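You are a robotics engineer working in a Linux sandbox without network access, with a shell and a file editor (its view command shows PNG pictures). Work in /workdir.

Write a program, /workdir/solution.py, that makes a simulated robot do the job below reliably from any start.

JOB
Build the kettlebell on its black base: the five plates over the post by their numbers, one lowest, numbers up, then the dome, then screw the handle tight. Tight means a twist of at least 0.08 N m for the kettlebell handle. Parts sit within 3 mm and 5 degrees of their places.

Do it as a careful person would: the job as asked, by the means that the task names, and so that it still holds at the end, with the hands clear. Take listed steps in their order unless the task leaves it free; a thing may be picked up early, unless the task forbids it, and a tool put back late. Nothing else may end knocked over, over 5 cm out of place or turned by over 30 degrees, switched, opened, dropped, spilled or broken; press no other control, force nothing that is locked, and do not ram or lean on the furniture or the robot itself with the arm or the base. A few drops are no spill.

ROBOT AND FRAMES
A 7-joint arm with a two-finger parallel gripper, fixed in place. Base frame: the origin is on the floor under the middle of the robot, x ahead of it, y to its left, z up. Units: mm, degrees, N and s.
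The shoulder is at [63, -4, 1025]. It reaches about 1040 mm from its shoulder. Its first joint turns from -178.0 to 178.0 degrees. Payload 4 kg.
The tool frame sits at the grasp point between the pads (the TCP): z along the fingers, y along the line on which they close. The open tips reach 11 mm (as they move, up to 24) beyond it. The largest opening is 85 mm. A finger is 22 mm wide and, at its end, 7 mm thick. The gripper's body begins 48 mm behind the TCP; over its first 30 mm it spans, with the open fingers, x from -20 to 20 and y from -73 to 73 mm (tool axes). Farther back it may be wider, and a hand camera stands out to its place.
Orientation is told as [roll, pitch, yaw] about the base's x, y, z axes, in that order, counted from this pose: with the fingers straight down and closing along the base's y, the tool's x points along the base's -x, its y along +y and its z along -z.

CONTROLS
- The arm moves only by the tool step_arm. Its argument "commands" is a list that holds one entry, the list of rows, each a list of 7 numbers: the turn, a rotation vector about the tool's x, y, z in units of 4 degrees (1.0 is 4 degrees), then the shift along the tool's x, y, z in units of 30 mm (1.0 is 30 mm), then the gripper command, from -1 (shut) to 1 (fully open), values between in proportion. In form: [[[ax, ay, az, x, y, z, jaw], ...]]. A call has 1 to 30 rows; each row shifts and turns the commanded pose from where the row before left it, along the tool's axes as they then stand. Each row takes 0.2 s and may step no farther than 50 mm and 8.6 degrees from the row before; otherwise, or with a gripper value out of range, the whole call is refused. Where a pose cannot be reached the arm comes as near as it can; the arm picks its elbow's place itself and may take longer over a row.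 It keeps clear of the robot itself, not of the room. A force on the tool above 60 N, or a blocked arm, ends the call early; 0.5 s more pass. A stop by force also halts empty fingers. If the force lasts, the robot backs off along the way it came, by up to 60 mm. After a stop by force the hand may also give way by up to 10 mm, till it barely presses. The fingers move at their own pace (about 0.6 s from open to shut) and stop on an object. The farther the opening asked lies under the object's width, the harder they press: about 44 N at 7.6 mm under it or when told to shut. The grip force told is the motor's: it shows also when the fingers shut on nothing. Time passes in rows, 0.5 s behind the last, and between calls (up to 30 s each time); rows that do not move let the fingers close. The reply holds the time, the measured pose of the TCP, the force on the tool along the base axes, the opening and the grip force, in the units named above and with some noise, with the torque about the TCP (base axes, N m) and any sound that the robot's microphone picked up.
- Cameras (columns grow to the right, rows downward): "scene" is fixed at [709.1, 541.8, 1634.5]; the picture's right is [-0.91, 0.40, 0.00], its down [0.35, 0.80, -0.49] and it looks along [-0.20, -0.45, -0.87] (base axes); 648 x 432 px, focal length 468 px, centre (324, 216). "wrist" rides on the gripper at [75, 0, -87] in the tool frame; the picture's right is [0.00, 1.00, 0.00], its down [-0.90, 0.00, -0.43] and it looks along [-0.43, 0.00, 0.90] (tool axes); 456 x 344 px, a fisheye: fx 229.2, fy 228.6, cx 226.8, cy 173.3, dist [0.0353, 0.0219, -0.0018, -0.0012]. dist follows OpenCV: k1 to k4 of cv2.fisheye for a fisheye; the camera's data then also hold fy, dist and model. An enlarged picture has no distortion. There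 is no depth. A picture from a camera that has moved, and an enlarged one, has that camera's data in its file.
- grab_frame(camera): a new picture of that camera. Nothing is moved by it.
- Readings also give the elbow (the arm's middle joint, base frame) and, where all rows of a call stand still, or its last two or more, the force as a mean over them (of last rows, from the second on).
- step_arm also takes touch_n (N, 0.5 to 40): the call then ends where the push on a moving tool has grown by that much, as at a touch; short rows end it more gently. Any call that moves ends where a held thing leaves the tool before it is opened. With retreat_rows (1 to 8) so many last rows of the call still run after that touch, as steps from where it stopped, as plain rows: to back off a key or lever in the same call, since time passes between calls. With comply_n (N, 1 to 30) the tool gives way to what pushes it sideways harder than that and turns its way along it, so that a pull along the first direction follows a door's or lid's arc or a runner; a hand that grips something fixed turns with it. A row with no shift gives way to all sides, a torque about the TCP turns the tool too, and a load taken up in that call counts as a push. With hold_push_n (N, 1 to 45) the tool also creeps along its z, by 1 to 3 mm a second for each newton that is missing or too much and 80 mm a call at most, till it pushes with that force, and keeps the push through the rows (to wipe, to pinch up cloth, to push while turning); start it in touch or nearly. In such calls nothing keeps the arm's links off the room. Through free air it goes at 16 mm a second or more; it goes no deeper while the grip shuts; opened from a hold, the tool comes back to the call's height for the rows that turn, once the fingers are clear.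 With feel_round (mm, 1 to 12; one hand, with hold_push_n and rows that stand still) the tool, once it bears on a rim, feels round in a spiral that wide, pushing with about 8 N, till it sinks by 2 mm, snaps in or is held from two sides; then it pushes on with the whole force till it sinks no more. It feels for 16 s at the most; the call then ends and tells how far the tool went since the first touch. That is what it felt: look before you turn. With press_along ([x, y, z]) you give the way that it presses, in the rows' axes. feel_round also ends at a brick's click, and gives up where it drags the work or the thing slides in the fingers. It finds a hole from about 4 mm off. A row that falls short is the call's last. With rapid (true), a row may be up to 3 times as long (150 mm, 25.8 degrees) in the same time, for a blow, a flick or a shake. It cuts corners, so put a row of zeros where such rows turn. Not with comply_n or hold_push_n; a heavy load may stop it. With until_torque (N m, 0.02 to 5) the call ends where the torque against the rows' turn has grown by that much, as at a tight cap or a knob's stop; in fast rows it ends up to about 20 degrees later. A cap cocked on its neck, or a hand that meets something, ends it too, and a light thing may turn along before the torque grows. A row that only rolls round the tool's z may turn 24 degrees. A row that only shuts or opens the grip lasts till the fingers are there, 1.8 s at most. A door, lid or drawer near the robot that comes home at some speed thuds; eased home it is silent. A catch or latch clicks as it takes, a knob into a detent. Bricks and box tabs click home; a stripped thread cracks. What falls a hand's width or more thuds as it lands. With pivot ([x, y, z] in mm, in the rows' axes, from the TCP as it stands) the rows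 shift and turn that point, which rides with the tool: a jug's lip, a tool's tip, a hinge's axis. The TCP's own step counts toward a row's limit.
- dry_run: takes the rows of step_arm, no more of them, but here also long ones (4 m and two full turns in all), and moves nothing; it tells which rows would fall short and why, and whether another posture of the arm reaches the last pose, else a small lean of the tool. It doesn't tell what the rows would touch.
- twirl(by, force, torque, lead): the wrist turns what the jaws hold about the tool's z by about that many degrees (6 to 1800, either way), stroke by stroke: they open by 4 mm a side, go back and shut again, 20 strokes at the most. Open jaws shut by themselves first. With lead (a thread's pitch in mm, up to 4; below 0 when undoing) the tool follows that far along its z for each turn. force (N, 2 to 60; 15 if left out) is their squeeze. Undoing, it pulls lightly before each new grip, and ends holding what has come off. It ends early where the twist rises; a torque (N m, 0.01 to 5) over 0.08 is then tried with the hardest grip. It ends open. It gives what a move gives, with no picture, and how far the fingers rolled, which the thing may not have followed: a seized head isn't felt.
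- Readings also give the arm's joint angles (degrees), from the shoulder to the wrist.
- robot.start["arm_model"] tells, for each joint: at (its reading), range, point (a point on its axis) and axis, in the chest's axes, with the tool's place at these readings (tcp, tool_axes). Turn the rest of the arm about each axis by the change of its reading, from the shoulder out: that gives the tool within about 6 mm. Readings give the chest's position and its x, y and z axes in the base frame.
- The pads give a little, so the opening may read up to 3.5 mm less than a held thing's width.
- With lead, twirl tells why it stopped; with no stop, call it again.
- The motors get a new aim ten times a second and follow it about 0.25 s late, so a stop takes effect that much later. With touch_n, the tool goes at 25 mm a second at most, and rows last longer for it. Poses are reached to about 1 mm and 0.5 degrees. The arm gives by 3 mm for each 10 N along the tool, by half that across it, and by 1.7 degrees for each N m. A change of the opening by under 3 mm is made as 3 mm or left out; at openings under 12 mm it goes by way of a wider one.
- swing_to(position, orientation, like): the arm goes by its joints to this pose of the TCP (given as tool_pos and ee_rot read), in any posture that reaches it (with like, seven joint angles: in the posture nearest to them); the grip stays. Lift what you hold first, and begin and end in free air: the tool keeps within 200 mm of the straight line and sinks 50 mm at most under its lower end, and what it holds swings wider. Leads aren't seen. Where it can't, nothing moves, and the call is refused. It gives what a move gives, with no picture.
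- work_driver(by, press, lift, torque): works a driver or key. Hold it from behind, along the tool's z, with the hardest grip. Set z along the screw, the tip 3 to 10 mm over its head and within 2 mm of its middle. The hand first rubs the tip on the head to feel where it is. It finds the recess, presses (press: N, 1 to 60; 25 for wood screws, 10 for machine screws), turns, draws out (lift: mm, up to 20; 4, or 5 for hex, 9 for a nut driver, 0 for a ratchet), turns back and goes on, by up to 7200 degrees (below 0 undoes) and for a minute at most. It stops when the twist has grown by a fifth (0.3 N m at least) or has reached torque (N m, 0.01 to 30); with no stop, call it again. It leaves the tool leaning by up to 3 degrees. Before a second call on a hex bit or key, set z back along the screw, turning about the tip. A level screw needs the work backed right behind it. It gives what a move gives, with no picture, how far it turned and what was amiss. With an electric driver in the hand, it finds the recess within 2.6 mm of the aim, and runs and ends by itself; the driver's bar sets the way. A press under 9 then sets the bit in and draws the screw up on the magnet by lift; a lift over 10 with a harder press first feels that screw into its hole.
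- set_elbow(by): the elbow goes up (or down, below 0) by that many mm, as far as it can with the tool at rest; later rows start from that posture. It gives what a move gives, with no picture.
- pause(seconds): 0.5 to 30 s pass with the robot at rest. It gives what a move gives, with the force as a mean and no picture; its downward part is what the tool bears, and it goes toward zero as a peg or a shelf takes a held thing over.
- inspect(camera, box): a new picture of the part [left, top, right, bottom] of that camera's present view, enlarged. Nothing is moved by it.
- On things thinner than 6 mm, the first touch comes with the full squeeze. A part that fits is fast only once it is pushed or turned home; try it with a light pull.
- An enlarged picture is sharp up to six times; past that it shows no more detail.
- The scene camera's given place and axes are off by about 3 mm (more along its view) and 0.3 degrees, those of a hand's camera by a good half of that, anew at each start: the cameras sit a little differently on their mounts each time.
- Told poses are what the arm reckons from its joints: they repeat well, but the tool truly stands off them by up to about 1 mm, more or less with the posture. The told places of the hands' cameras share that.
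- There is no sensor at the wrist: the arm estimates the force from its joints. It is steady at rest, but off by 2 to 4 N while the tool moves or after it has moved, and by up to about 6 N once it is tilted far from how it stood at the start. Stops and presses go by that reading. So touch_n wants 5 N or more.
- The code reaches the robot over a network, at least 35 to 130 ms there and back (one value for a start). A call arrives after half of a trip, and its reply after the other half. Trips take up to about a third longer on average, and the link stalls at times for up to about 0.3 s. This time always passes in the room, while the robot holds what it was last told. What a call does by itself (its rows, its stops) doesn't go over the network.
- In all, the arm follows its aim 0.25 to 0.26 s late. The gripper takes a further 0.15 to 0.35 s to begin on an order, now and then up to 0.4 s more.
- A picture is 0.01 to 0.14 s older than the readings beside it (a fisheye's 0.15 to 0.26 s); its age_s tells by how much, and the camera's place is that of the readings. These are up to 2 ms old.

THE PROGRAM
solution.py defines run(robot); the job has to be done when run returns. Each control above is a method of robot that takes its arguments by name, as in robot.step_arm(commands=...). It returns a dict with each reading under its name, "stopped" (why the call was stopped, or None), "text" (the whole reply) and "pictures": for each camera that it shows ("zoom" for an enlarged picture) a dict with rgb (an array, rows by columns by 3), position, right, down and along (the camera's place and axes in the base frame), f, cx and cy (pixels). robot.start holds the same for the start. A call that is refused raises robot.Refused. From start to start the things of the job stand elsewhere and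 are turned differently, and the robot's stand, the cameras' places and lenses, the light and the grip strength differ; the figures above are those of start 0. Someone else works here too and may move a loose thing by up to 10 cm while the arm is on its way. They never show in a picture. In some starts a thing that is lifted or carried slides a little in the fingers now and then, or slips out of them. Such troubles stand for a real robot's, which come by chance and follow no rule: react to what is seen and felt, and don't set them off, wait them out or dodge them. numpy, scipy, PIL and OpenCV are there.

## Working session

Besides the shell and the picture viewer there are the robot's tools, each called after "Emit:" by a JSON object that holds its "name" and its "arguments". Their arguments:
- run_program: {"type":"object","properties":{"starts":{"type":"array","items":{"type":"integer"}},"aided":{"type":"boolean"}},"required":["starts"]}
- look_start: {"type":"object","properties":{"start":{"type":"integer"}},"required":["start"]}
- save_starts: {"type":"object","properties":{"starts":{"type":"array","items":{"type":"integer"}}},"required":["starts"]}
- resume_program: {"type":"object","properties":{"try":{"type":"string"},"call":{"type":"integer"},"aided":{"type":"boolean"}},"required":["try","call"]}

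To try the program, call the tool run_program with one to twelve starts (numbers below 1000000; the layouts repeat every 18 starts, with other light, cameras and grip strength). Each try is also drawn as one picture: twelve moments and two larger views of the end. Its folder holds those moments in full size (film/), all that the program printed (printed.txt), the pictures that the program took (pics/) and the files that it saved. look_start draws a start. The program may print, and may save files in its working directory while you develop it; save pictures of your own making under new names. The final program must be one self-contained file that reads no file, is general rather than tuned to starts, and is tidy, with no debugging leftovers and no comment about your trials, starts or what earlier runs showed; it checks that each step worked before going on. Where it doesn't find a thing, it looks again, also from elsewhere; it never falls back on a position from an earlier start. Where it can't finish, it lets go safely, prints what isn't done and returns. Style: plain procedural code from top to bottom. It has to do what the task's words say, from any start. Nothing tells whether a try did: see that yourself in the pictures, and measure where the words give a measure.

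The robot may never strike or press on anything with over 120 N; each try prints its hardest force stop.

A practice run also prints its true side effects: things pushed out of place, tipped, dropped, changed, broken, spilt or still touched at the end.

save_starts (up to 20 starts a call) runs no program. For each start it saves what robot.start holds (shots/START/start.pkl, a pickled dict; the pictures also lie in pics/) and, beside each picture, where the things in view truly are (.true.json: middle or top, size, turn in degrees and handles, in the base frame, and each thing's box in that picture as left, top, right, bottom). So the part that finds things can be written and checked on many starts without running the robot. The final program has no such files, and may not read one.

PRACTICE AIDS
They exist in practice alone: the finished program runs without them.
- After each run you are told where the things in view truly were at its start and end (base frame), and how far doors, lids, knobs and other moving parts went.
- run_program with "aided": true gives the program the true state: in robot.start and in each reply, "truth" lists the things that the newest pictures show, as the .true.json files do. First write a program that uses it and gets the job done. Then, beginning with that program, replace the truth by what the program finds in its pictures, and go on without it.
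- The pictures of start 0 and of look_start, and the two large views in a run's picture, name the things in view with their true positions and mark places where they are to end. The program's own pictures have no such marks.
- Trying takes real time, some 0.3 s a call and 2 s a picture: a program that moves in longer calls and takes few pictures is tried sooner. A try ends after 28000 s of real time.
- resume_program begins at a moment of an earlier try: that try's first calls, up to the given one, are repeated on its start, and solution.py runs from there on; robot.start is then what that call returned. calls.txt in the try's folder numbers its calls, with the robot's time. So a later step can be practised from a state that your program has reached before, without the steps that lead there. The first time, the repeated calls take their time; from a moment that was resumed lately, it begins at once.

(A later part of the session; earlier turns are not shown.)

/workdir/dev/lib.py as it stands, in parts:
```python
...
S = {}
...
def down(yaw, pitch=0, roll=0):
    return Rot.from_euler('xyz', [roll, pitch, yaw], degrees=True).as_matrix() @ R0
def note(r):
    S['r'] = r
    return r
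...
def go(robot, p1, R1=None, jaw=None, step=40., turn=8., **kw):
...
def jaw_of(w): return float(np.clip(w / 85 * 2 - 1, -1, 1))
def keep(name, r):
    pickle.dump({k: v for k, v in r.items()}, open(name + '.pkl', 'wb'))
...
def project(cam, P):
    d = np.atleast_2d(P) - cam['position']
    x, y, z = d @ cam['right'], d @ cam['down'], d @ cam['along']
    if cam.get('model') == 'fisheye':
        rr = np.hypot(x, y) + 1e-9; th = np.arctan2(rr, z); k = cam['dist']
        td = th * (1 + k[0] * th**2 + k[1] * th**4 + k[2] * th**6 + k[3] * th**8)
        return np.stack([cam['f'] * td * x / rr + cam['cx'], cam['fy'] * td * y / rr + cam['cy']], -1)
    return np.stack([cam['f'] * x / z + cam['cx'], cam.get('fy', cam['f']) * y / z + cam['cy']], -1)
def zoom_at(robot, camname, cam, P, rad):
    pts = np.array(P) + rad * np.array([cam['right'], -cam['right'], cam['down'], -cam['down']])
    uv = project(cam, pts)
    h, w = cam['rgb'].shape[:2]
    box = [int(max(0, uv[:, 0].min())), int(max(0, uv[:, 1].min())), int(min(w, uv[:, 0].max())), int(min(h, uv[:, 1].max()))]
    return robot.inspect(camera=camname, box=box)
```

Emit:
{"name": "run_program", "arguments": {"starts": [3], "aided": true}}

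```text
start 3: the program ran to its end; ended at 29 s after 36 calls; force stops 0; side effects: none; picture: runs/003_start3/film.png
truly, at the start (base frame, mm): kettlebell base middle [668.0, 101.0, 816.0], turned -64.0 degrees; red weight plate middle [518.0, -20.0, 765.0], turned 98.0 degrees; orange weight plate middle [498.0, 305.0, 765.0], turned -142.0 degrees; yellow weight plate middle [498.0, -235.0, 765.0], turned -75.0 degrees; green weight plate middle [664.0, 260.0, 765.0], turned -118.0 degrees; blue weight plate middle [460.0, 117.0, 765.0], turned 81.0 degrees; kettlebell dome middle [695.0, -50.0, 773.0], turned -74.0 degrees; kettlebell handle middle [659.0, -238.0, 776.0], turned 160.0 degrees
truly, at the end (base frame, mm): kettlebell base middle [668.0, 101.0, 816.0], turned -64.0 degrees; red weight plate middle [518.0, -20.0, 765.0], turned 98.0 degrees; orange weight plate middle [498.0, 305.0, 765.0], turned -142.0 degrees; yellow weight plate middle [498.0, -235.0, 765.0], turned -75.0 degrees; green weight plate middle [664.0, 260.0, 765.0], turned -118.0 degrees; blue weight plate middle [460.0, 117.0, 765.0], turned 81.0 degrees; kettlebell dome middle [695.0, -50.0, 773.0], turned -74.0 degrees; kettlebell handle middle [659.0, -238.0, 776.0], turned 160.0 degrees; top left drawer unit drawer middle [639.0, 100.0, 648.0], slid to 0.0 (shut 0.0, open 455.0); tea towel middle [871.0, 113.0, 763.0], its own corners [[757.0, -54.0, 761.0], [761.0, -53.0, 763.0], [760.0, -46.0, 764.0], [760.0, -41.0, 766.0]], 26% lying open
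truly, parts that move: top left drawer unit drawer slides from 0 (shut) to 455 (open) mm: 0 at the start, 0 to 0 on the way, 0 at the end; second left drawer unit drawer slides from 0 (shut) to 455 (open) mm: 0 at the start, 0 to 0 on the way, 0 at the end; spray bottle trigger turns from 0 (shut) to 20 (open) degrees: -0 at the start, -0 to -0 on the way, -0 at the end
_z': [760.0, 786.0]}, {'name': 'kettlebell handle', 'centre': [659.0, -238.0, 776.0], 'size': [125.0, 42.0, 106.0], 'yaw': 160.0, 'tilt': 98, 'foot_top_z': [748.0, 804.0]}]
go [548.4 -20.  914.2] -> [547.9, -19.7, 913.9] [-0.1, 25.7, 0.0] F [-1.1, 1.6, 1.0] T [-0.37, -0.25, 0.24] w 85.2 0.0 t 1.9 None []
clock: 1.9
tool_pos: [547.9, -19.7, 913.9]
ee_rot: [-0.1, 25.7, 0.0]
force: [-1.1, 1.6, 1.0]
torque: [-0.37, -0.25, 0.24]
width: 85.2
finger_force: 0.0
joint angles: [5.8, 50.8, 17.8, 58.6, -9.9, 97.8, -170.2]
elbow: [386.0, 27.1, 1289.1]
joints allow a turn about the tool's z of: [30.0, -360.0]
chest position: [0.1, -0.0, 1025.0]
chest axes: [[1.0, 0.0, 0.0], [0.0, 1.0, 0.0], [0.0, 0.0, 1.0]]
taken
3.60 times; it has an f, cx and cy of its own
{'position': array([ 516.7,  -19.7, 1024.8]), 'right': array([-3.e-04,  1.e+00,  7.e-04]), 'down': array([ 1.0e+00,  3.0e-04, -2.4e-03]), 'along': array([-2.4e-03,  7.0e-04, -1.0e+00]), 'f': 824.7, 'cx': 232.7, 'cy': 223.1, 'age_s': 0.175} (456, 456, 3)
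go [ 528.4 -235.   914.2] -> [528.4, -234.8, 914.6] [0.2, 25.5, 0.1] F [-0.2, 3.4, -2.0] T [-0.61, 0.18, 0.3] w 85.2 0.0 t 4.0 None []
go [490.4 117.  914.2] -> [490.4, 117.4, 912.9] [-0.2, 25.4, 0.0] F [-0.4, 2.0, -0.5] T [-0.32, -0.15, 0.44] w 85.2 0.1 t 6.8 None []
go [ 689.4 -238.   925.2] -> [621.3, -120.3, 920.4] [0.2, 25.1, 0.2] F [-0.5, 1.7, -1.0] T [-0.32, 0.07, 0.16] w 85.2 0.1 t 10.6 None []
go [ 520.3 -238.   908.3] -> [519.8, -238.3, 908.8] [-0.3, -30.0, -0.1] F [0.5, 2.4, 0.7] T [-0.42, 0.06, -0.2] w 85.2 0.1 t 13.5 None []
go [ 520.3 -238.   968.3] -> [519.9, -237.6, 968.4] [-0.2, -30.0, -0.2] F [-0.3, 1.3, -0.3] T [-0.16, 0.0, -0.05] w 85.2 0.1 t 14.8 None []
go [725.4 -50.  922.2] -> [683.4, -86.6, 931.6] [0.4, 14.1, 0.2] F [-0.4, 1.6, -0.7] T [-0.24, -0.04, 0.23] w 85.2 0.1 t 18.0 None []
go [556.3 -50.  905.3] -> [556.2, -51.1, 905.7] [-0.4, -30.1, 0.3] F [0.6, 2.3, 0.9] T [-0.33, 0.05, -0.06] w 85.2 0.0 t 21.4 None []
go [556.3 -50.  965.3] -> [556.2, -49.9, 964.9] [0.3, -29.9, 0.1] F [0.1, 1.0, 1.5] T [-0.17, 0.03, 0.03] w 85.2 0.0 t 22.6 None []
go [698.4 101.  965.2] -> [667.3, 67.9, 964.1] [0.0, 13.3, 0.0] F [-0.6, 1.3, -0.2] T [-0.17, -0.19, 0.31] w 85.2 0.0 t 25.5 None []
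go [529.3 101.  948.3] -> [528.9, 101.0, 949.4] [-0.2, -30.2, 0.2] F [1.2, 1.5, 1.1] T [-0.15, 0.14, -0.07] w 85.2 0.1 t 28.2 None []
go [ 529.3  101.  1008.3] -> [530.0, 100.7, 1007.6] [0.2, -29.9, -0.5] F [-1.0, 0.2, 0.6] T [-0.09, -0.17, -0.05] w 85.2 0.0 t 29.4 None []
```

```bash
cd /workdir; ls runs/003_start3 runs/003_start3/pics; cat runs/003_start3/calls.txt | head -20; cat > dev/mont.py <<'EOF'
import sys,pickle,numpy as np
from PIL import Image, ImageDraw
def load(f):
    if f.endswith('.pkl'):
        r=pickle.load(open(f,'rb')); p=r['pictures']; return Image.fromarray(list(p.values())[0]['rgb'])
    return Image.open(f).convert('RGB')
cols=int(sys.argv[2]); sz=int(sys.argv[3]); fs=sys.argv[4:]
ims=[load(f) for f in fs]
ims=[im.resize((sz,int(sz*im.height/im.width)),Image.LANCZOS) for im in ims]
h=max(i.height for i in ims)
W=Image.new('RGB',(cols*sz,h*((len(ims)+cols-1)//cols)))
for j,im in enumerate(ims):
    ImageDraw.Draw(im).text((3,3),fs[j].split('/')[-1],fill=(255,0,255))
    W.paste(im,((j%cols)*sz,(j//cols)*h))
W.save(sys.argv[1])
EOF
cd runs/003_start3; python3 ../../dev/mont.py /tmp/a.png 3 600 z_*.pkl; python3 ../../dev/mont.py /tmp/b.png 3 600 s_*.pkl;  python3 ../../dev/mont.py /tmp/c.png 3 600 w_*.pkl
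```

```text
runs/003_start3:
calls.txt
film
film.png
pics
printed.txt
s_base.pkl
s_blu.pkl
s_dome.pkl
s_han.pkl
s_red.pkl
s_yel.pkl
solution.py
w_base0.pkl
w_base1.pkl
w_blu0.pkl
w_dome0.pkl
w_dome1.pkl
w_han0.pkl
w_han1.pkl
w_red0.pkl
w_yel0.pkl
z_base0.pkl
z_base1.pkl
z_blu0.pkl
z_dome0.pkl
z_dome1.pkl
z_han0.pkl
z_han1.pkl
z_red0.pkl
z_yel0.pkl

runs/003_start3/pics:
000_scene.json
000_scene.png
000_wrist.json
000_wrist.png
001_zoom.json
001_zoom.png
003_wrist.json
003_wrist.png
004_zoom.json
004_zoom.png
005_zoom.json
005_zoom.png
007_wrist.json
007_wrist.png
008_zoom.json
008_zoom.png
009_zoom.json
009_zoom.png
012_wrist.json
012_wrist.png
013_zoom.json
013_zoom.png
014_zoom.json
014_zoom.png
016_wrist.json
016_wrist.png
017_zoom.json
017_zoom.png
020_wrist.json
020_wrist.png
021_zoom.json
021_zoom.png
023_zoom.json
023_zoom.png
025_wrist.json
025_wrist.png
026_zoom.json
026_zoom.png
029_wrist.json
029_wrist.png
030_zoom.json
030_zoom.png
032_zoom.json
032_zoom.png
034_wrist.json
034_wrist.png
035_zoom.json
035_zoom.png
038_wrist.json
038_wrist.png
039_zoom.json
039_zoom.png
1 0.1 s inspect
2 1.9 s step_arm
3 2.0 s grab_frame
4 2.1 s inspect
5 2.2 s inspect
6 4.0 s step_arm
7 4.1 s grab_frame
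8 4.2 s inspect
9 4.4 s inspect
10 6.8 s step_arm
11 6.9 s grab_frame
12 7.0 s inspect
13 7.1 s inspect
14 10.6 s step_arm
15 10.7 s grab_frame
16 10.8 s inspect
17 13.5 s step_arm
18 13.7 s grab_frame
19 13.8 s inspect
20 14.8 s step_arm
```

View /tmp/a.png

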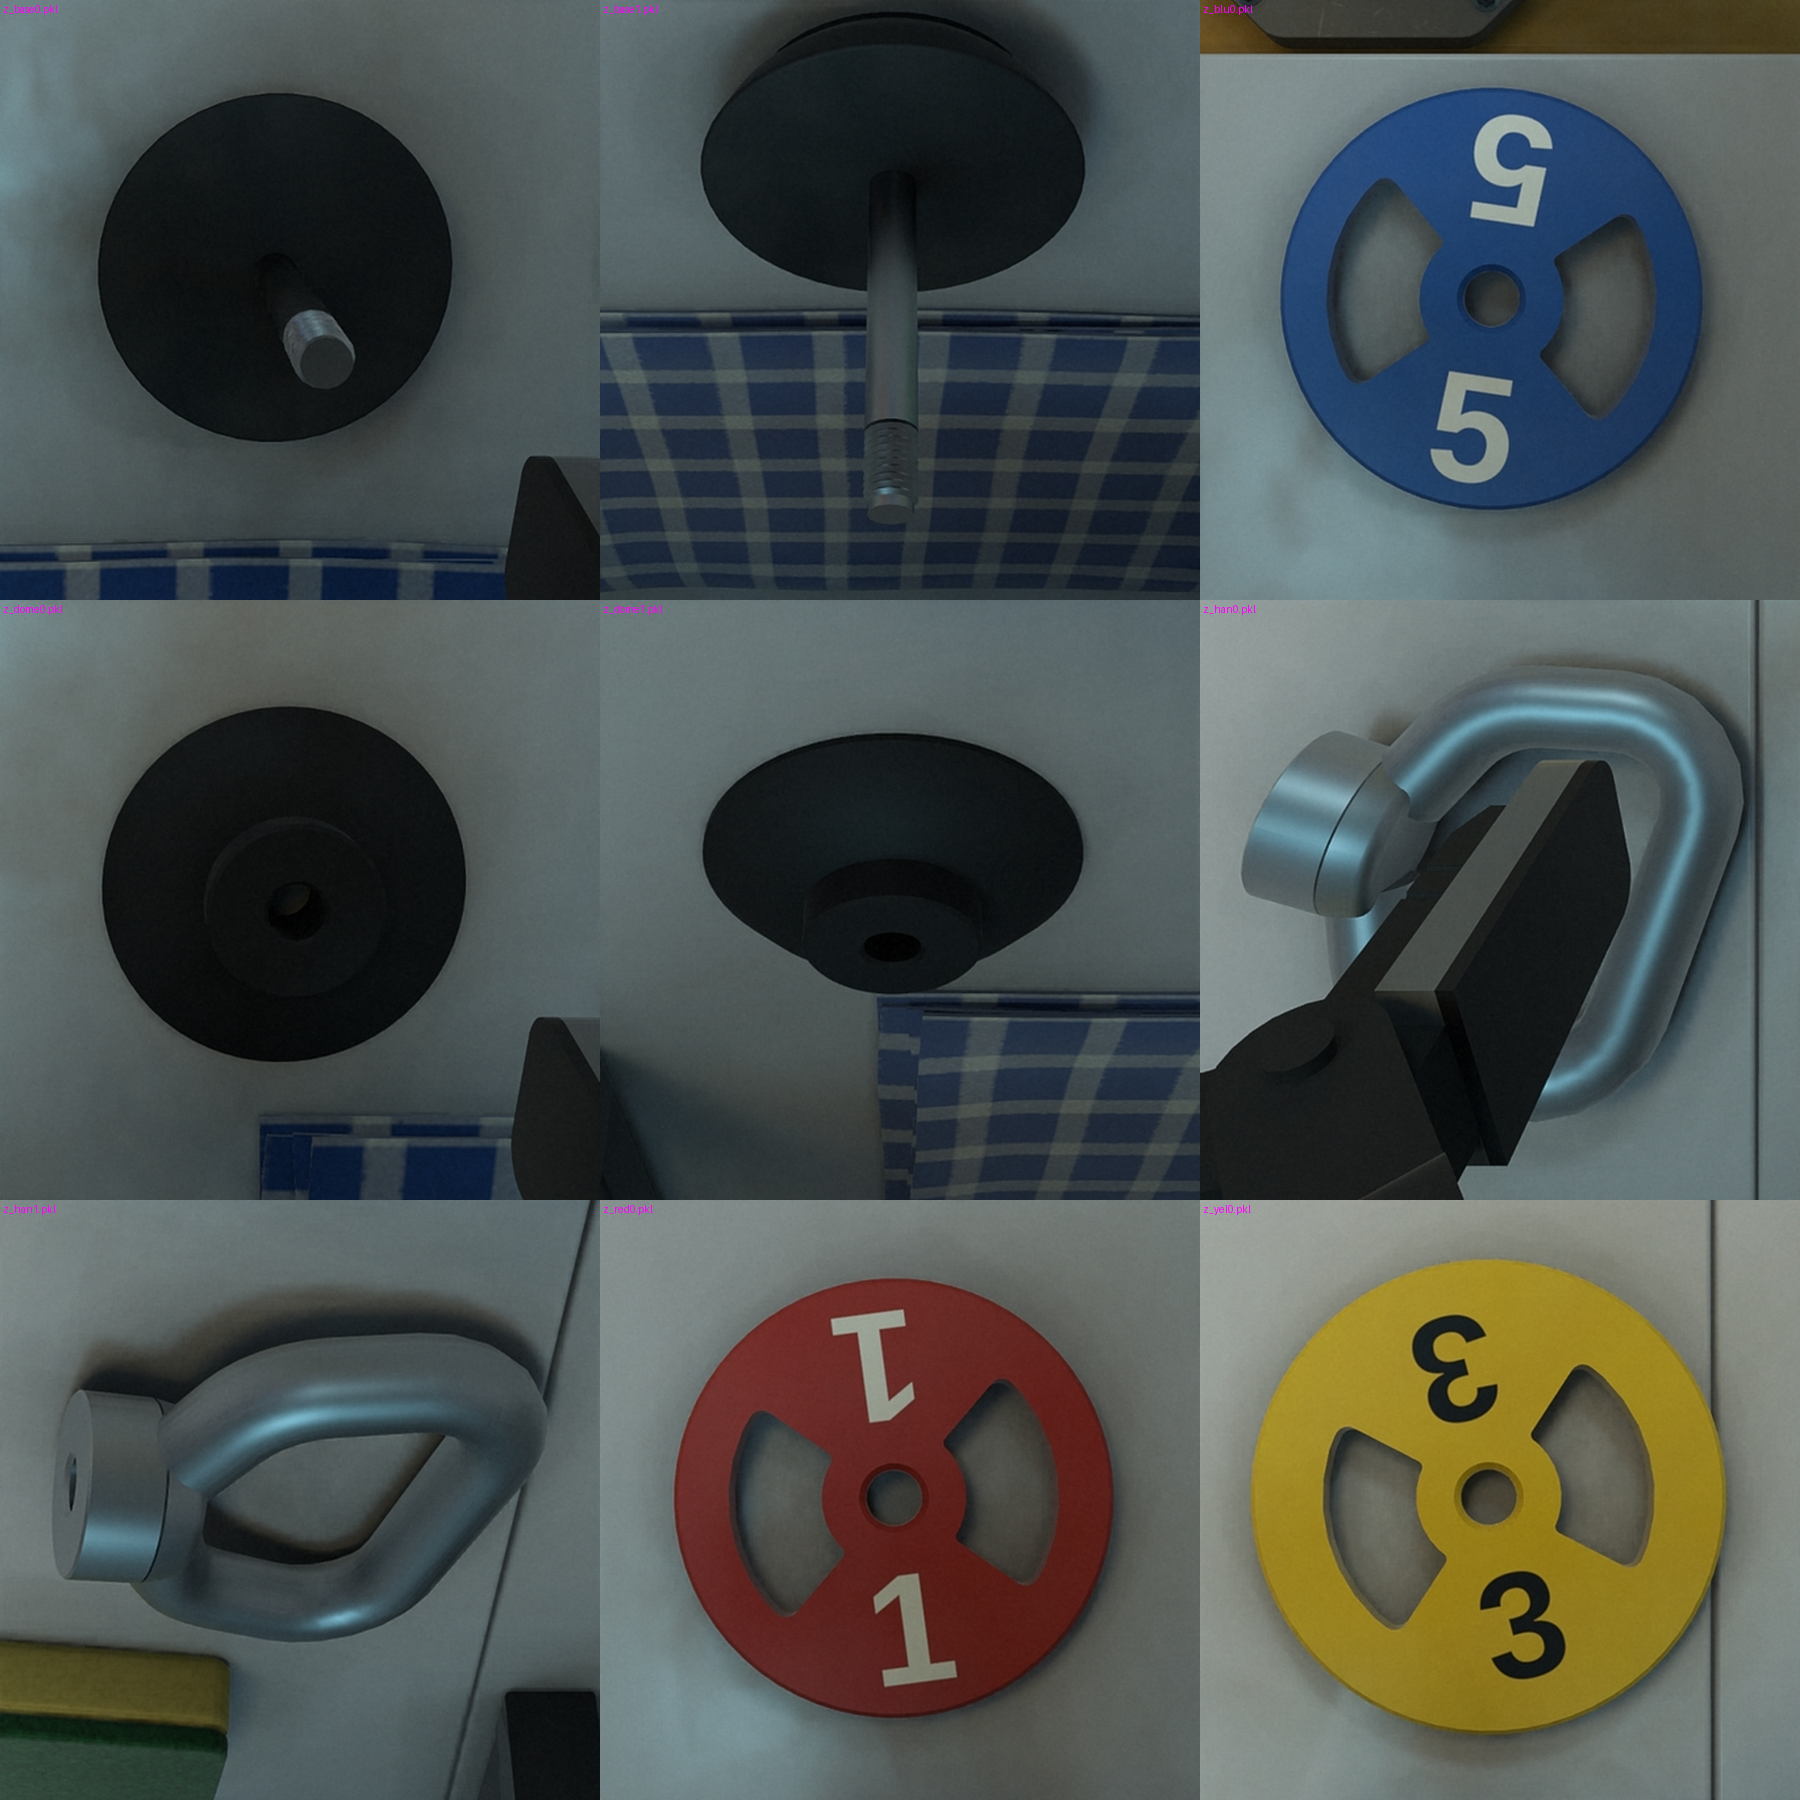

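View /tmp/b.png

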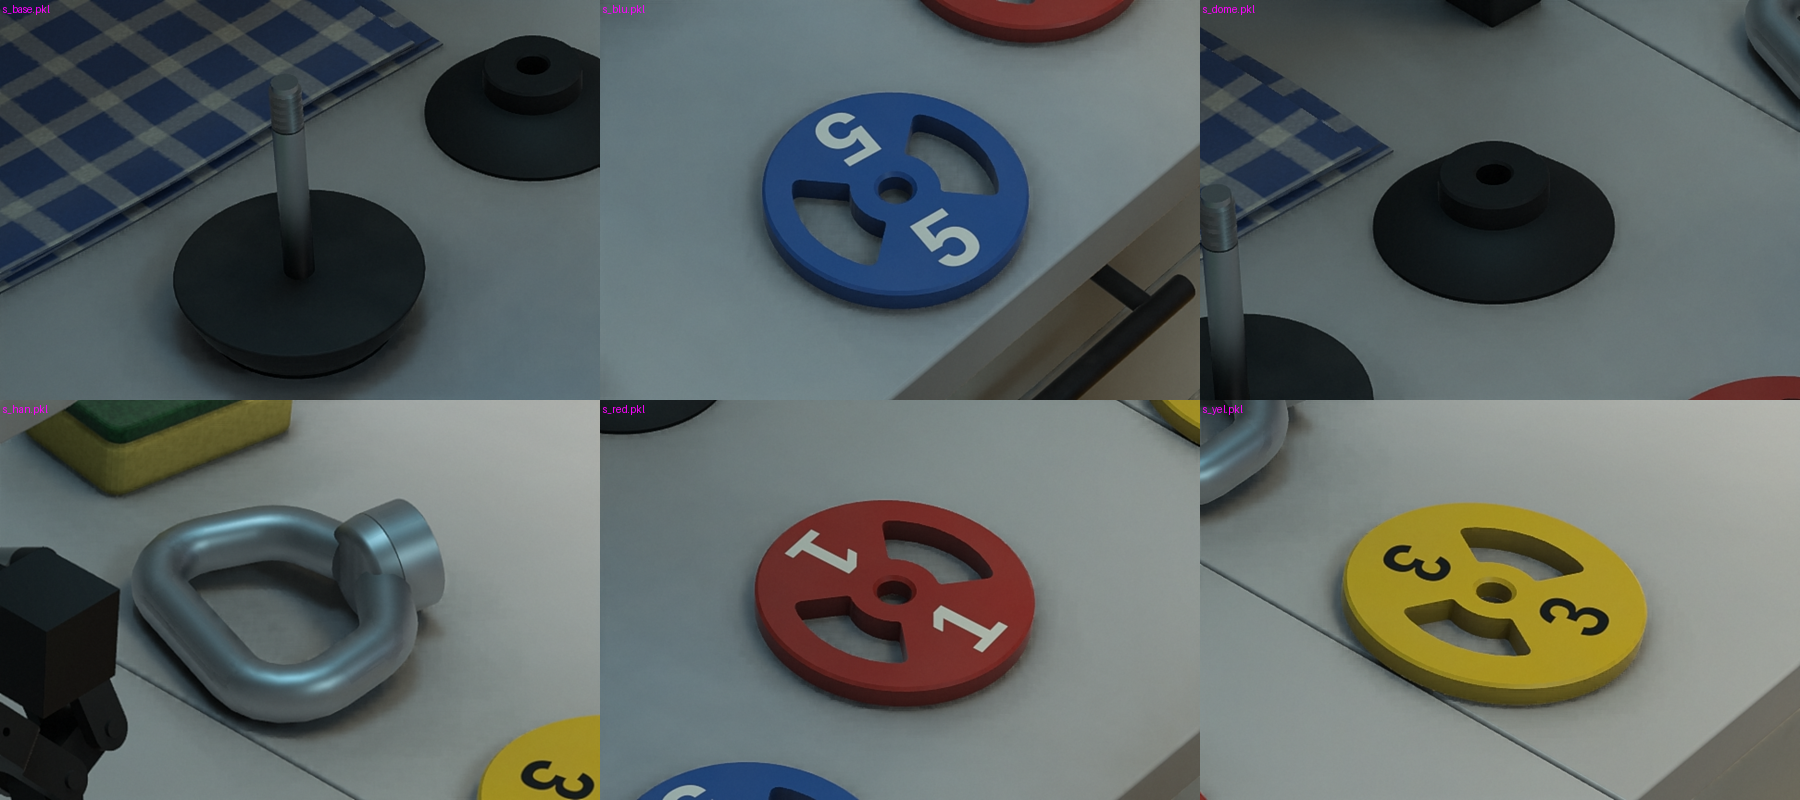

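```bash
cd /workdir; cat > dev/an.py <<'EOF'
import sys; sys.path.insert(0,'/workdir/dev')
from lib import *
import json
def pk(f):
    r=pickle.load(open(f,'rb')); return r
def pic(f):
    return list(pk(f)['pictures'].values())[0]
def ortho(cam, c, z, half, res):
    n=int(2*half/res)
    a=(np.arange(n)-(n-1)/2)*res
    X,Y=np.meshgrid(c[0]+a,c[1]-a)
    uv=project(cam,np.stack([X.ravel(),Y.ravel(),np.full(X.size,z)],1)).astype(np.float32)
    return cv2.remap(cam['rgb'],uv[:,0].reshape(n,n),uv[:,1].reshape(n,n),cv2.INTER_CUBIC)
def ray(cam,u,v):
    d=cam['along']+cam['right']*(u-cam['cx'])/cam['f']+cam['down']*(v-cam['cy'])/cam['f']
    return d/np.linalg.norm(d)
def hit(cam,u,v,z):
    d=ray(cam,u,v); return cam['position']+d*(z-cam['position'][2])/d[2]
def tri(obs):
    A=np.zeros((3,3));b=np.zeros(3)
    for cam,u,v in obs:
        d=ray(cam,u,v);M=np.eye(3)-np.outer(d,d);A+=M;b+=M@cam['position']
    return np.linalg.solve(A,b)
def grid(im,half,res,step=10):
    im=im.copy();n=im.shape[0]
    for k in range(-int(half//step),int(half//step)+1):
        p=int(round((n-1)/2+k*step/res))
        col=(255,0,255) if k==0 else (0,255,255)
        for q in range(0,n,4):
            if 0<=p<n: im[p,q]=col; im[q,p]=col
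    return im
def save(f,im): cv2.imwrite(f,im[...,::-1])
EOF
cat > /tmp/m.py <<'EOF'
import sys; sys.path.insert(0,'/workdir/dev')
from an import *
D='/workdir/runs/003_start3/'
out=[]
for nm,c,yaw in [('red',(518,-20),98),('yel',(498,-235),-75),('blu',(460,117),81)]:
    im=ortho(pic(D+f'z_{nm}0.pkl'),c,770,60,0.1)
    hsv=cv2.cvtColor(im,cv2.COLOR_RGB2HSV); m=(hsv[...,1]>120).astype(np.uint8)
    cs,_=cv2.findContours(m,cv2.RETR_EXTERNAL,cv2.CHAIN_APPROX_NONE); c0=max(cs,key=cv2.contourArea)
    e=cv2.fitEllipse(c0); print(nm,e)
    M=cv2.getRotationMatrix2D(e[0],-yaw,1); M[:,2]+=np.array([599.5,599.5])-e[0]
    im=cv2.warpAffine(im,M,(1200,1200))
    out.append(grid(cv2.convertScaleAbs(im,alpha=1.6),60,0.1)[250:950])
save('/tmp/a.png',np.vstack(out[:2]))
# base
a=pic(D+'z_base0.pkl');b=pic(D+'z_base1.pkl');s=pic(D+'s_base.pkl')
k=lambda c:c['rgb'].shape[1]/600
print('tip',tri([(a,327*k(a),361*k(a)),(b,289*k(b),513*k(b)),(s,284*k(s),83*k(s))]))
print('foot',tri([(a,275*k(a),268*k(a)),(b,293*k(b),178*k(b)),(s,299*k(s),270*k(s))]))
a=pic(D+'z_dome0.pkl');b=pic(D+'z_dome1.pkl');s=pic(D+'s_dome.pkl')
print('dome',tri([(a,296*k(a),310*k(a)),(b,292*k(b),346*k(b)),(s,294*k(s),174*k(s))]))
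print(hit(a,206*k(a),310*k(a),786),hit(a,387*k(a),310*k(a),786),hit(a,267*k(a),310*k(a),786),hit(a,325*k(a),310*k(a),786))
EOF
python3 /tmp/m.py
```

```text
red ((589.2810668945312, 624.8809814453125), (1028.0142822265625, 1028.66064453125), 55.810890197753906)
yel ((585.665771484375, 629.6163330078125), (1111.633544921875, 1112.58984375), 154.7606658935547)
blu ((590.6691284179688, 630.3732299804688), (990.1292114257812, 990.9574584960938), 48.9702262878418)
tip [669.99617933  99.77314645 870.13381356]
foot [668.93886226  99.80499166 778.51472888]
dome [697.32572229 -51.28518801 783.56139315]
[693.91805361 -73.63153666 786.        ] [693.9153637  -31.77386136 786.        ] [693.91714783 -59.53675885 786.        ] [693.91628588 -46.12390177 786.        ]
```

View /tmp/a.png

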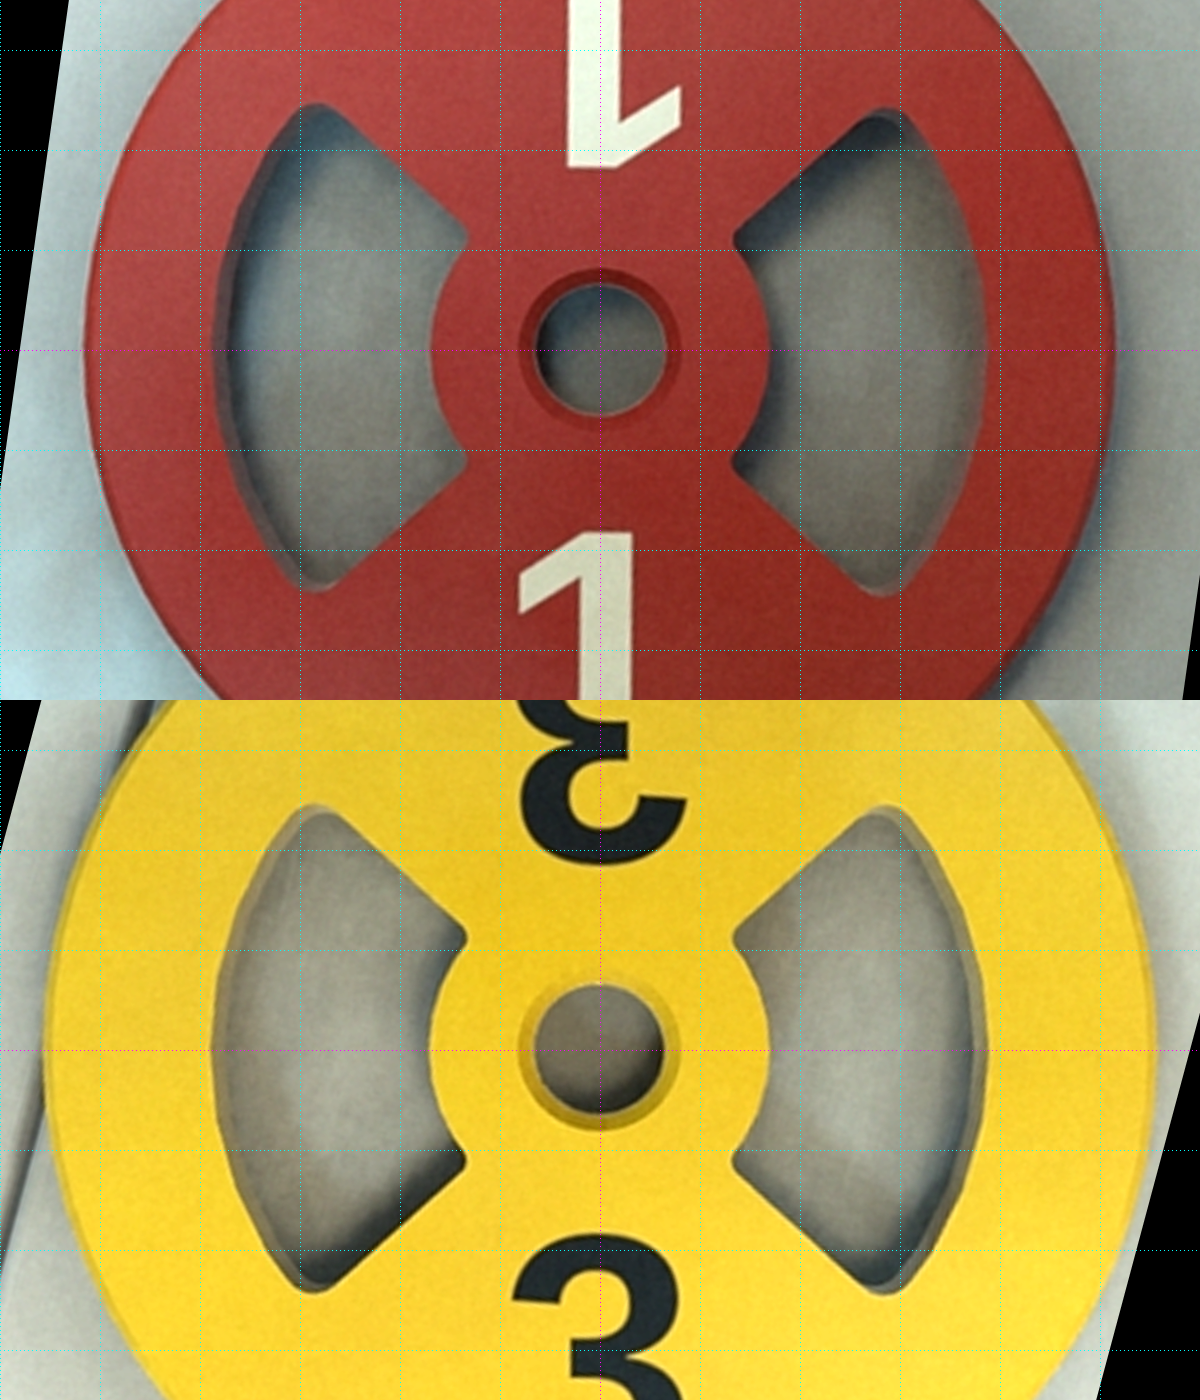

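```bash
cd /workdir; cat > dev/p2.py <<'EOF'
def run(robot):
    note(robot.start); S['jaw'] = 1
    sc = robot.start['pictures']['scene']
    p = np.array([560., 100, 900])
    v = p - sc['position']; az = np.degrees(np.arctan2(v[1], v[0])); el = np.degrees(np.arcsin(-v[2] / np.linalg.norm(v)))
    print(az, el)
    r = go(robot, [500, 50, 1000], down(90)); print(r['joint angles'])
    r = go(robot, p, down(180)); print(r['joint angles'])
    k = 0
    for w in (85, 50, 34, 0):
        R = Rot.from_euler('x', -el * 0.9 * np.sign(v[1]), degrees=True).as_matrix() @ down(180)
        r = go(robot, p, R, jaw_of(w)); r = note(robot.pause(seconds=1)); print(r['text'])
        if w in (34,):
            keep(f'side{w}', zoom_at(robot, 'scene', sc, p - R[:, 2] * 70, 130)); keep(f'side{w}_r', r)
    r = go(robot, p, down(180))
    r = go(robot, p, down(90))
    for w in (85, 50, 34, 0):
        R = Rot.from_euler('x', -el * 0.9 * np.sign(v[1]), degrees=True).as_matrix() @ down(90)
        r = go(robot, p, R, jaw_of(w)); r = note(robot.pause(seconds=1)); print(r['text'])
        keep(f'front{w}', zoom_at(robot, 'scene', sc, p - R[:, 2] * 50, 100)); keep(f'front{w}_r', r)
        keep(f'wr{w}', robot.grab_frame(camera='wrist'))
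    r = go(robot, p, down(180))
    for i in range(6):
        r = robot.step_arm(commands=[[[0, 0, 0, 0.01, 0, 0, -1]]]); print(r['tool_pos'], r['ee_rot'], r['force'], r['torque'])
    for i in range(4):
        r = robot.step_arm(commands=[[[0, 0, 0, 0.0, 0, 0, -1]]]); print(r['tool_pos'], r['ee_rot'], r['force'], r['torque'])
    for i in range(4):
        r = robot.step_arm(commands=[[[0, 0, 0, 1.0 * (-1) ** i, 0, 0, -1]] * 2]); print(r['tool_pos'], r['ee_rot'], r['force'], r['torque'])
    print(robot.dry_run(commands=[[[0, 0, 0, 12.0, 0, 0, -1]]]))
    print(robot.dry_run(commands=[[[0, 0, 0, 1.0, 0, 0, -1]]]))
    print(robot.dry_run(commands=[[[0, 0, 60, 0, 0, 0, -1]]]))
EOF
cat dev/lib.py dev/p2.py > solution.py
```

```text
(no output)
```

Emit:
{"name": "run_program", "arguments": {"starts": [14], "aided": true}}

```text
start 14: the program ran to its end; ended at 40 s after 47 calls; force stops 0; side effects: none; picture: runs/004_start14/film.png
truly, at the start (base frame, mm): kettlebell base middle [730.0, 87.0, 816.0], turned 121.0 degrees; red weight plate middle [546.0, -64.0, 765.0], turned -104.0 degrees; orange weight plate middle [532.0, 307.0, 765.0], turned -97.0 degrees; yellow weight plate middle [565.0, -252.0, 765.0], turned -17.0 degrees; green weight plate middle [696.0, 255.0, 765.0], turned 21.0 degrees; blue weight plate middle [542.0, 96.0, 765.0], turned -84.0 degrees; kettlebell dome middle [719.0, -59.0, 773.0], turned -10.0 degrees; kettlebell handle middle [726.0, -170.0, 776.0], turned -160.0 degrees
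truly, at the end (base frame, mm): kettlebell base middle [730.0, 87.0, 816.0], turned 121.0 degrees; red weight plate middle [546.0, -64.0, 765.0], turned -104.0 degrees; orange weight plate middle [532.0, 307.0, 765.0], turned -97.0 degrees; yellow weight plate middle [565.0, -252.0, 765.0], turned -17.0 degrees; green weight plate middle [696.0, 255.0, 765.0], turned 21.0 degrees; blue weight plate middle [542.0, 96.0, 765.0], turned -84.0 degrees; kettlebell dome middle [719.0, -59.0, 773.0], turned -10.0 degrees; kettlebell handle middle [726.0, -170.0, 776.0], turned -160.0 degrees; top left drawer unit drawer middle [689.0, 100.0, 648.0], slid to 0.0 (shut 0.0, open 455.0)
truly, parts that move: top left drawer unit drawer slides from 0 (shut) to 455 (open) mm: 0 at the start, 0 to 0 on the way, 0 at the end
w': -97.0, 'tilt': 0, 'foot_top_z': [760.0, 770.0]}, {'name': 'yellow weight plate', 'centre': [565.0, -252.0, 765.0], 'size': [112.0, 109.0, 10.0], 'yaw': -17.0, 'tilt': 0, 'foot_top_z': [760.0, 770.0]}, {'name': 'green weight plate', 'centre': [696.0, 255.0, 765.0], 'size': [108.0, 105.0, 10.0], 'yaw': 21.0, 'tilt': 0, 'foot_top_z': [760.0, 770.0]}, {'name': 'blue weight plate', 'centre': [542.0, 96.0, 765.0], 'size': [100.0, 98.0, 10.0], 'yaw': -84.0, 'tilt': 0, 'foot_top_z': [760.0, 770.0]}, {'name': 'kettlebell dome', 'centre': [719.0, -59.0, 773.0], 'size': [92.0, 92.0, 26.0], 'yaw': -10.0, 'tilt': 0, 'foot_top_z': [760.0, 786.0]}, {'name': 'kettlebell handle', 'centre': [726.0, -170.0, 776.0], 'size': [125.0, 42.0, 106.0], 'yaw': -160.0, 'tilt': 98, 'foot_top_z': [748.0, 804.0]}, {'name': 'top left drawer unit drawer', 'centre': [689.0, 100.0, 648.0], 'handles': [[452.0, 100.0, 664.0]], 'moves': 'slides', 'axis': [-1.0, 0.0, 0.0], 'now': 0.0, 'shut_open':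 [0.0, 455.0]}], 'pictures': {}}
{'stopped': None, 'text': 'every row is in reach', 'every row is in reach': '', 'truth': [{'name': 'kettlebell base', 'centre': [730.0, 87.0, 816.0], 'size': [97.0, 97.0, 113.0], 'yaw': 121.0, 'tilt': 0, 'foot_top_z': [760.0, 873.0]}, {'name': 'red weight plate', 'centre': [546.0, -64.0, 765.0], 'size': [104.0, 101.0, 10.0], 'yaw': -104.0, 'tilt': 0, 'foot_top_z': [760.0, 770.0]}, {'name': 'orange weight plate', 'centre': [532.0, 307.0, 765.0], 'size': [110.0, 107.0, 10.0], 'yaw': -97.0, 'tilt': 0, 'foot_top_z': [760.0, 770.0]}, {'name': 'yellow weight plate', 'centre': [565.0, -252.0, 765.0], 'size': [112.0, 109.0, 10.0], 'yaw': -17.0, 'tilt': 0, 'foot_top_z': [760.0, 770.0]}, {'name': 'green weight plate', 'centre': [696.0, 255.0, 765.0], 'size': [108.0, 105.0, 10.0], 'yaw': 21.0, 'tilt': 0, 'foot_top_z': [760.0, 770.0]}, {'name': 'blue weight plate', 'centre': [542.0, 96.0, 765.0], 'size': [100.0, 98.0, 10.0], 'yaw': -84.0, 'tilt': 0, 'foot_top_z': [760.0, 770.0]}, {'name': 'kettlebell dome', 'centre': [719.0, -59.0, 773.0], 'size': [92.0, 92.0, 26.0], 'yaw': -10.0, 'tilt': 0, 'foot_top_z': [760.0, 786.0]}, {'name': 'kettlebell handle', 'centre': [726.0, -170.0, 776.0], 'size': [125.0, 42.0, 106.0], 'yaw': -160.0, 'tilt': 98, 'foot_top_z': [748.0, 804.0]}, {'name': 'top left drawer unit drawer', 'centre': [689.0, 100.0, 648.0], 'handles': [[452.0, 100.0, 664.0]], 'moves': 'slides', 'axis': [-1.0, 0.0, 0.0], 'now': 0.0, 'shut_open': [0.0, 455.0]}], 'pictures': {}}
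```

```bash
cd /workdir/runs/004_start14; grep -v -e chest -e elbow -e '^clock' -e '^ee_rot' -e '^tool_pos' printed.txt | cut -c1-420; python3 ../../dev/mont.py /tmp/a.png 3 650 side34.pkl front85.pkl front34.pkl front0.pkl wr85.pkl wr34.pkl
```

```text
-86.71228597804559 38.82569587010191
go [ 500   50 1000] -> [482.5, 69.5, 1006.9] [0.1, -0.3, 68.8] F [-0.1, -0.8, 2.2] T [0.21, -0.1, 0.01] w 85.1 0.0 t 2.6 None []
[-27.6, 71.3, -119.5, 90.4, 68.5, 117.4, 175.6]
go [560. 100. 900.] -> [482.1, 70.9, 1006.6] [0.1, -0.2, 68.8] F [0.3, -2.3, 2.2] T [0.38, -0.06, -0.01] w 85.1 0.0 t 3.4 None []
[-27.3, 71.2, -119.3, 90.4, 68.4, 117.3, 175.5]
go [560. 100. 900.] -> [481.2, 70.9, 1005.8] [-0.5, -0.3, 69.3] F [1.3, -1.5, 3.1] T [0.38, 0.18, -0.08] w 85.1 0.3 t 4.2 None []
force: [1.3, -1.6, 3.1]
mean force: [1.27, -1.55, 3.06]
torque: [0.38, 0.15, -0.06]
width: 85.1
finger_force: 0.1
joint angles: [-27.5, 71.2, -119.5, 91.2, 68.6, 117.1, 175.5]
go [560. 100. 900.] -> [481.0, 71.9, 1004.8] [-0.4, -0.3, 69.3] F [1.2, -1.1, 3.7] T [0.32, 0.08, 0.0] w 49.9 0.1 t 7.0 None []
force: [1.2, -1.1, 3.7]
mean force: [1.17, -1.14, 3.73]
torque: [0.31, 0.08, -0.01]
width: 49.9
finger_force: 0.1
joint angles: [-27.4, 71.3, -119.4, 91.3, 68.6, 117.0, 175.4]
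go [560. 100. 900.] -> [480.9, 71.9, 1004.8] [-0.9, -0.5, 69.8] F [-0.6, 0.1, 1.2] T [0.13, 0.02, 0.02] w 33.9 0.0 t 9.8 None []
force: [-0.6, 0.1, 1.2]
mean force: [-0.58, 0.09, 1.17]
torque: [0.12, 0.04, 0.03]
width: 33.9
finger_force: 0.1
joint angles: [-27.2, 71.8, -120.3, 91.8, 69.3, 117.6, 175.3]
go [560. 100. 900.] -> [479.8, 72.9, 1003.7] [-0.9, -0.5, 70.3] F [1.6, -1.3, 3.5] T [0.25, 0.25, -0.14] w 0.0 25.8 t 12.8 None []
force: [1.6, -1.3, 3.5]
mean force: [1.56, -1.3, 3.51]
torque: [0.25, 0.22, -0.11]
width: 0.0
finger_force: 25.8
joint angles: [-27.1, 71.9, -120.3, 92.1, 69.3, 117.5, 175.4]
go [560. 100. 900.] -> [480.1, 72.9, 1002.7] [-0.9, -0.5, 70.3] F [0.9, -1.9, 3.1] T [0.37, 0.08, -0.07] w 0.0 26.0 t 15.2 None []
go [560. 100. 900.] -> [480.9, 75.1, 1000.0] [-1.1, -1.0, 70.7] F [0.8, -1.2, 2.7] T [0.32, 0.12, 0.23] w 0.0 26.6 t 15.9 None []
go [560. 100. 900.] -> [481.8, 76.2, 996.2] [-1.0, -2.1, 71.2] F [0.2, -0.4, 1.0] T [0.08, 0.05, -0.07] w 85.1 0.1 t 17.2 None []
force: [0.2, -0.4, 0.9]
mean force: [0.23, -0.42, 0.92]
torque: [0.05, 0.06, -0.07]
width: 85.1
finger_force: 0.1
joint angles: [-27.0, 74.0, -122.0, 93.4, 70.8, 117.4, 175.4]
go [560. 100. 900.] -> [482.5, 77.2, 994.1] [-0.8, -2.9, 71.2] F [-0.7, 0.3, 2.1] T [-0.11, -0.1, 0.1] w 49.9 0.0 t 20.2 None []
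force: [-0.7, 0.3, 2.2]
mean force: [-0.67, 0.28, 2.14]
torque: [-0.07, -0.12, 0.09]
width: 49.9
finger_force: 0.1
joint angles: [-27.4, 74.5, -122.2, 93.8, 71.0, 116.9, 175.5]
go [560. 100. 900.] -> [483.5, 78.6, 990.9] [-0.8, -3.8, 71.8] F [-1.1, -0.5, 0.4] T [0.14, -0.05, -0.05] w 33.9 0.2 t 23.1 None []
force: [-1.1, -0.6, 0.4]
mean force: [-1.08, -0.49, 0.36]
torque: [0.14, -0.07, -0.04]
width: 33.9
finger_force: 0.1
joint angles: [-27.1, 75.9, -123.6, 94.4, 72.0, 117.4, 175.5]
go [560. 100. 900.] -> [484.5, 79.7, 988.3] [-0.7, -4.3, 71.8] F [-0.2, -1.2, 2.4] T [0.15, 0.01, 0.11] w 0.0 27.4 t 26.1 None []
force: [-0.2, -1.2, 2.4]
mean force: [-0.17, -1.24, 2.45]
torque: [0.16, -0.01, 0.13]
width: 0.0
finger_force: 27.2
joint angles: [-27.3, 76.4, -123.6, 94.5, 72.2, 117.0, 175.6]
go [560. 100. 900.] -> [484.1, 80.3, 987.2] [-1.1, -4.4, 72.3] F [0.6, -0.4, 0.8] T [0.2, 0.19, 0.06] w 0.0 27.9 t 28.6 None []
[484.1, 80.2, 987.5] [-1.2, -4.4, 72.3] [0.5, -0.4, 0.8] [0.16, 0.18, 0.05]
[484.1, 80.2, 987.5] [-1.2, -4.4, 72.3] [0.5, -0.4, 0.8] [0.16, 0.18, 0.04]
[483.3, 79.2, 987.5] [-1.2, -4.4, 72.3] [1.0, -0.3, 1.6] [0.06, 0.33, 0.03]
[483.3, 79.2, 987.5] [-1.2, -4.4, 72.3] [1.0, -0.3, 1.6] [0.08, 0.33, 0.02]
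[483.3, 79.2, 987.5] [-1.2, -4.4, 72.3] [1.0, -0.4, 1.6] [0.09, 0.34, 0.02]
[483.1, 78.2, 987.7] [-1.2, -4.4, 72.3] [1.3, -0.9, 1.8] [0.18, 0.41, 0.04]
[483.1, 78.3, 987.5] [-1.1, -4.4, 72.3] [1.3, -0.9, 1.7] [0.17, 0.35, 0.05]
[483.1, 78.3, 987.6] [-1.2, -4.4, 72.3] [1.2, -0.9, 1.7] [0.19, 0.38, 0.05]
[483.1, 78.3, 987.6] [-1.2, -4.4, 72.3] [1.2, -0.9, 1.7] [0.19, 0.39, 0.04]
[483.1, 78.3, 987.6] [-1.2, -4.4, 72.3] [1.3, -0.9, 1.7] [0.18, 0.37, 0.06]
[475.2, 60.7, 984.9] [-1.2, -4.5, 71.8] [0.8, 0.6, 1.5] [-0.13, 0.19, -0.11]
[494.1, 118.1, 990.3] [-1.1, -4.2, 71.8] [-0.3, -2.9, 0.3] [0.51, -0.07, 0.13]
[475.1, 60.5, 985.8] [-1.3, -4.9, 71.8] [0.2, 0.2, 1.1] [-0.09, 0.06, 0.08]
[493.8, 117.7, 990.3] [-1.2, -4.4, 71.8] [-0.5, -3.0, 1.0] [0.42, -0.05, 0.12]
{'stopped': None, 'text': 'would fall short: row 1 (row 1: joint 6, 7 at its end (1 is at the shoulder); short by 282.0 mm and 0.0 degrees; another posture of the arm reaches the last pose)', 'would fall short': 'row 1 (row 1: joint 6, 7 at its end (1 is at the shoulder); short by 282.0 mm and 0.0 degrees; another posture of the arm reaches the last pose)', 'truth': [{'name': 'kettlebell base', 'centre': [730.0, 87.0
{'stopped': None, 'text': 'every row is in reach', 'every row is in reach': '', 'truth': [{'name': 'kettlebell base', 'centre': [730.0, 87.0, 816.0], 'size': [97.0, 97.0, 113.0], 'yaw': 121.0, 'tilt': 0, 'foot_top_z': [760.0, 873.0]}, {'name': 'red weight plate', 'centre': [546.0, -64.0, 765.0], 'size': [104.0, 101.0, 10.0], 'yaw': -104.0, 'tilt': 0, 'foot_top_z': [760.0, 770.0]}, {'name': 'orange weight plate', 'cen
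{'stopped': None, 'text': 'every row is in reach', 'every row is in reach': '', 'truth': [{'name': 'kettlebell base', 'centre': [730.0, 87.0, 816.0], 'size': [97.0, 97.0, 113.0], 'yaw': 121.0, 'tilt': 0, 'foot_top_z': [760.0, 873.0]}, {'name': 'red weight plate', 'centre': [546.0, -64.0, 765.0], 'size': [104.0, 101.0, 10.0], 'yaw': -104.0, 'tilt': 0, 'foot_top_z': [760.0, 770.0]}, {'name': 'orange weight plate', 'cen
```

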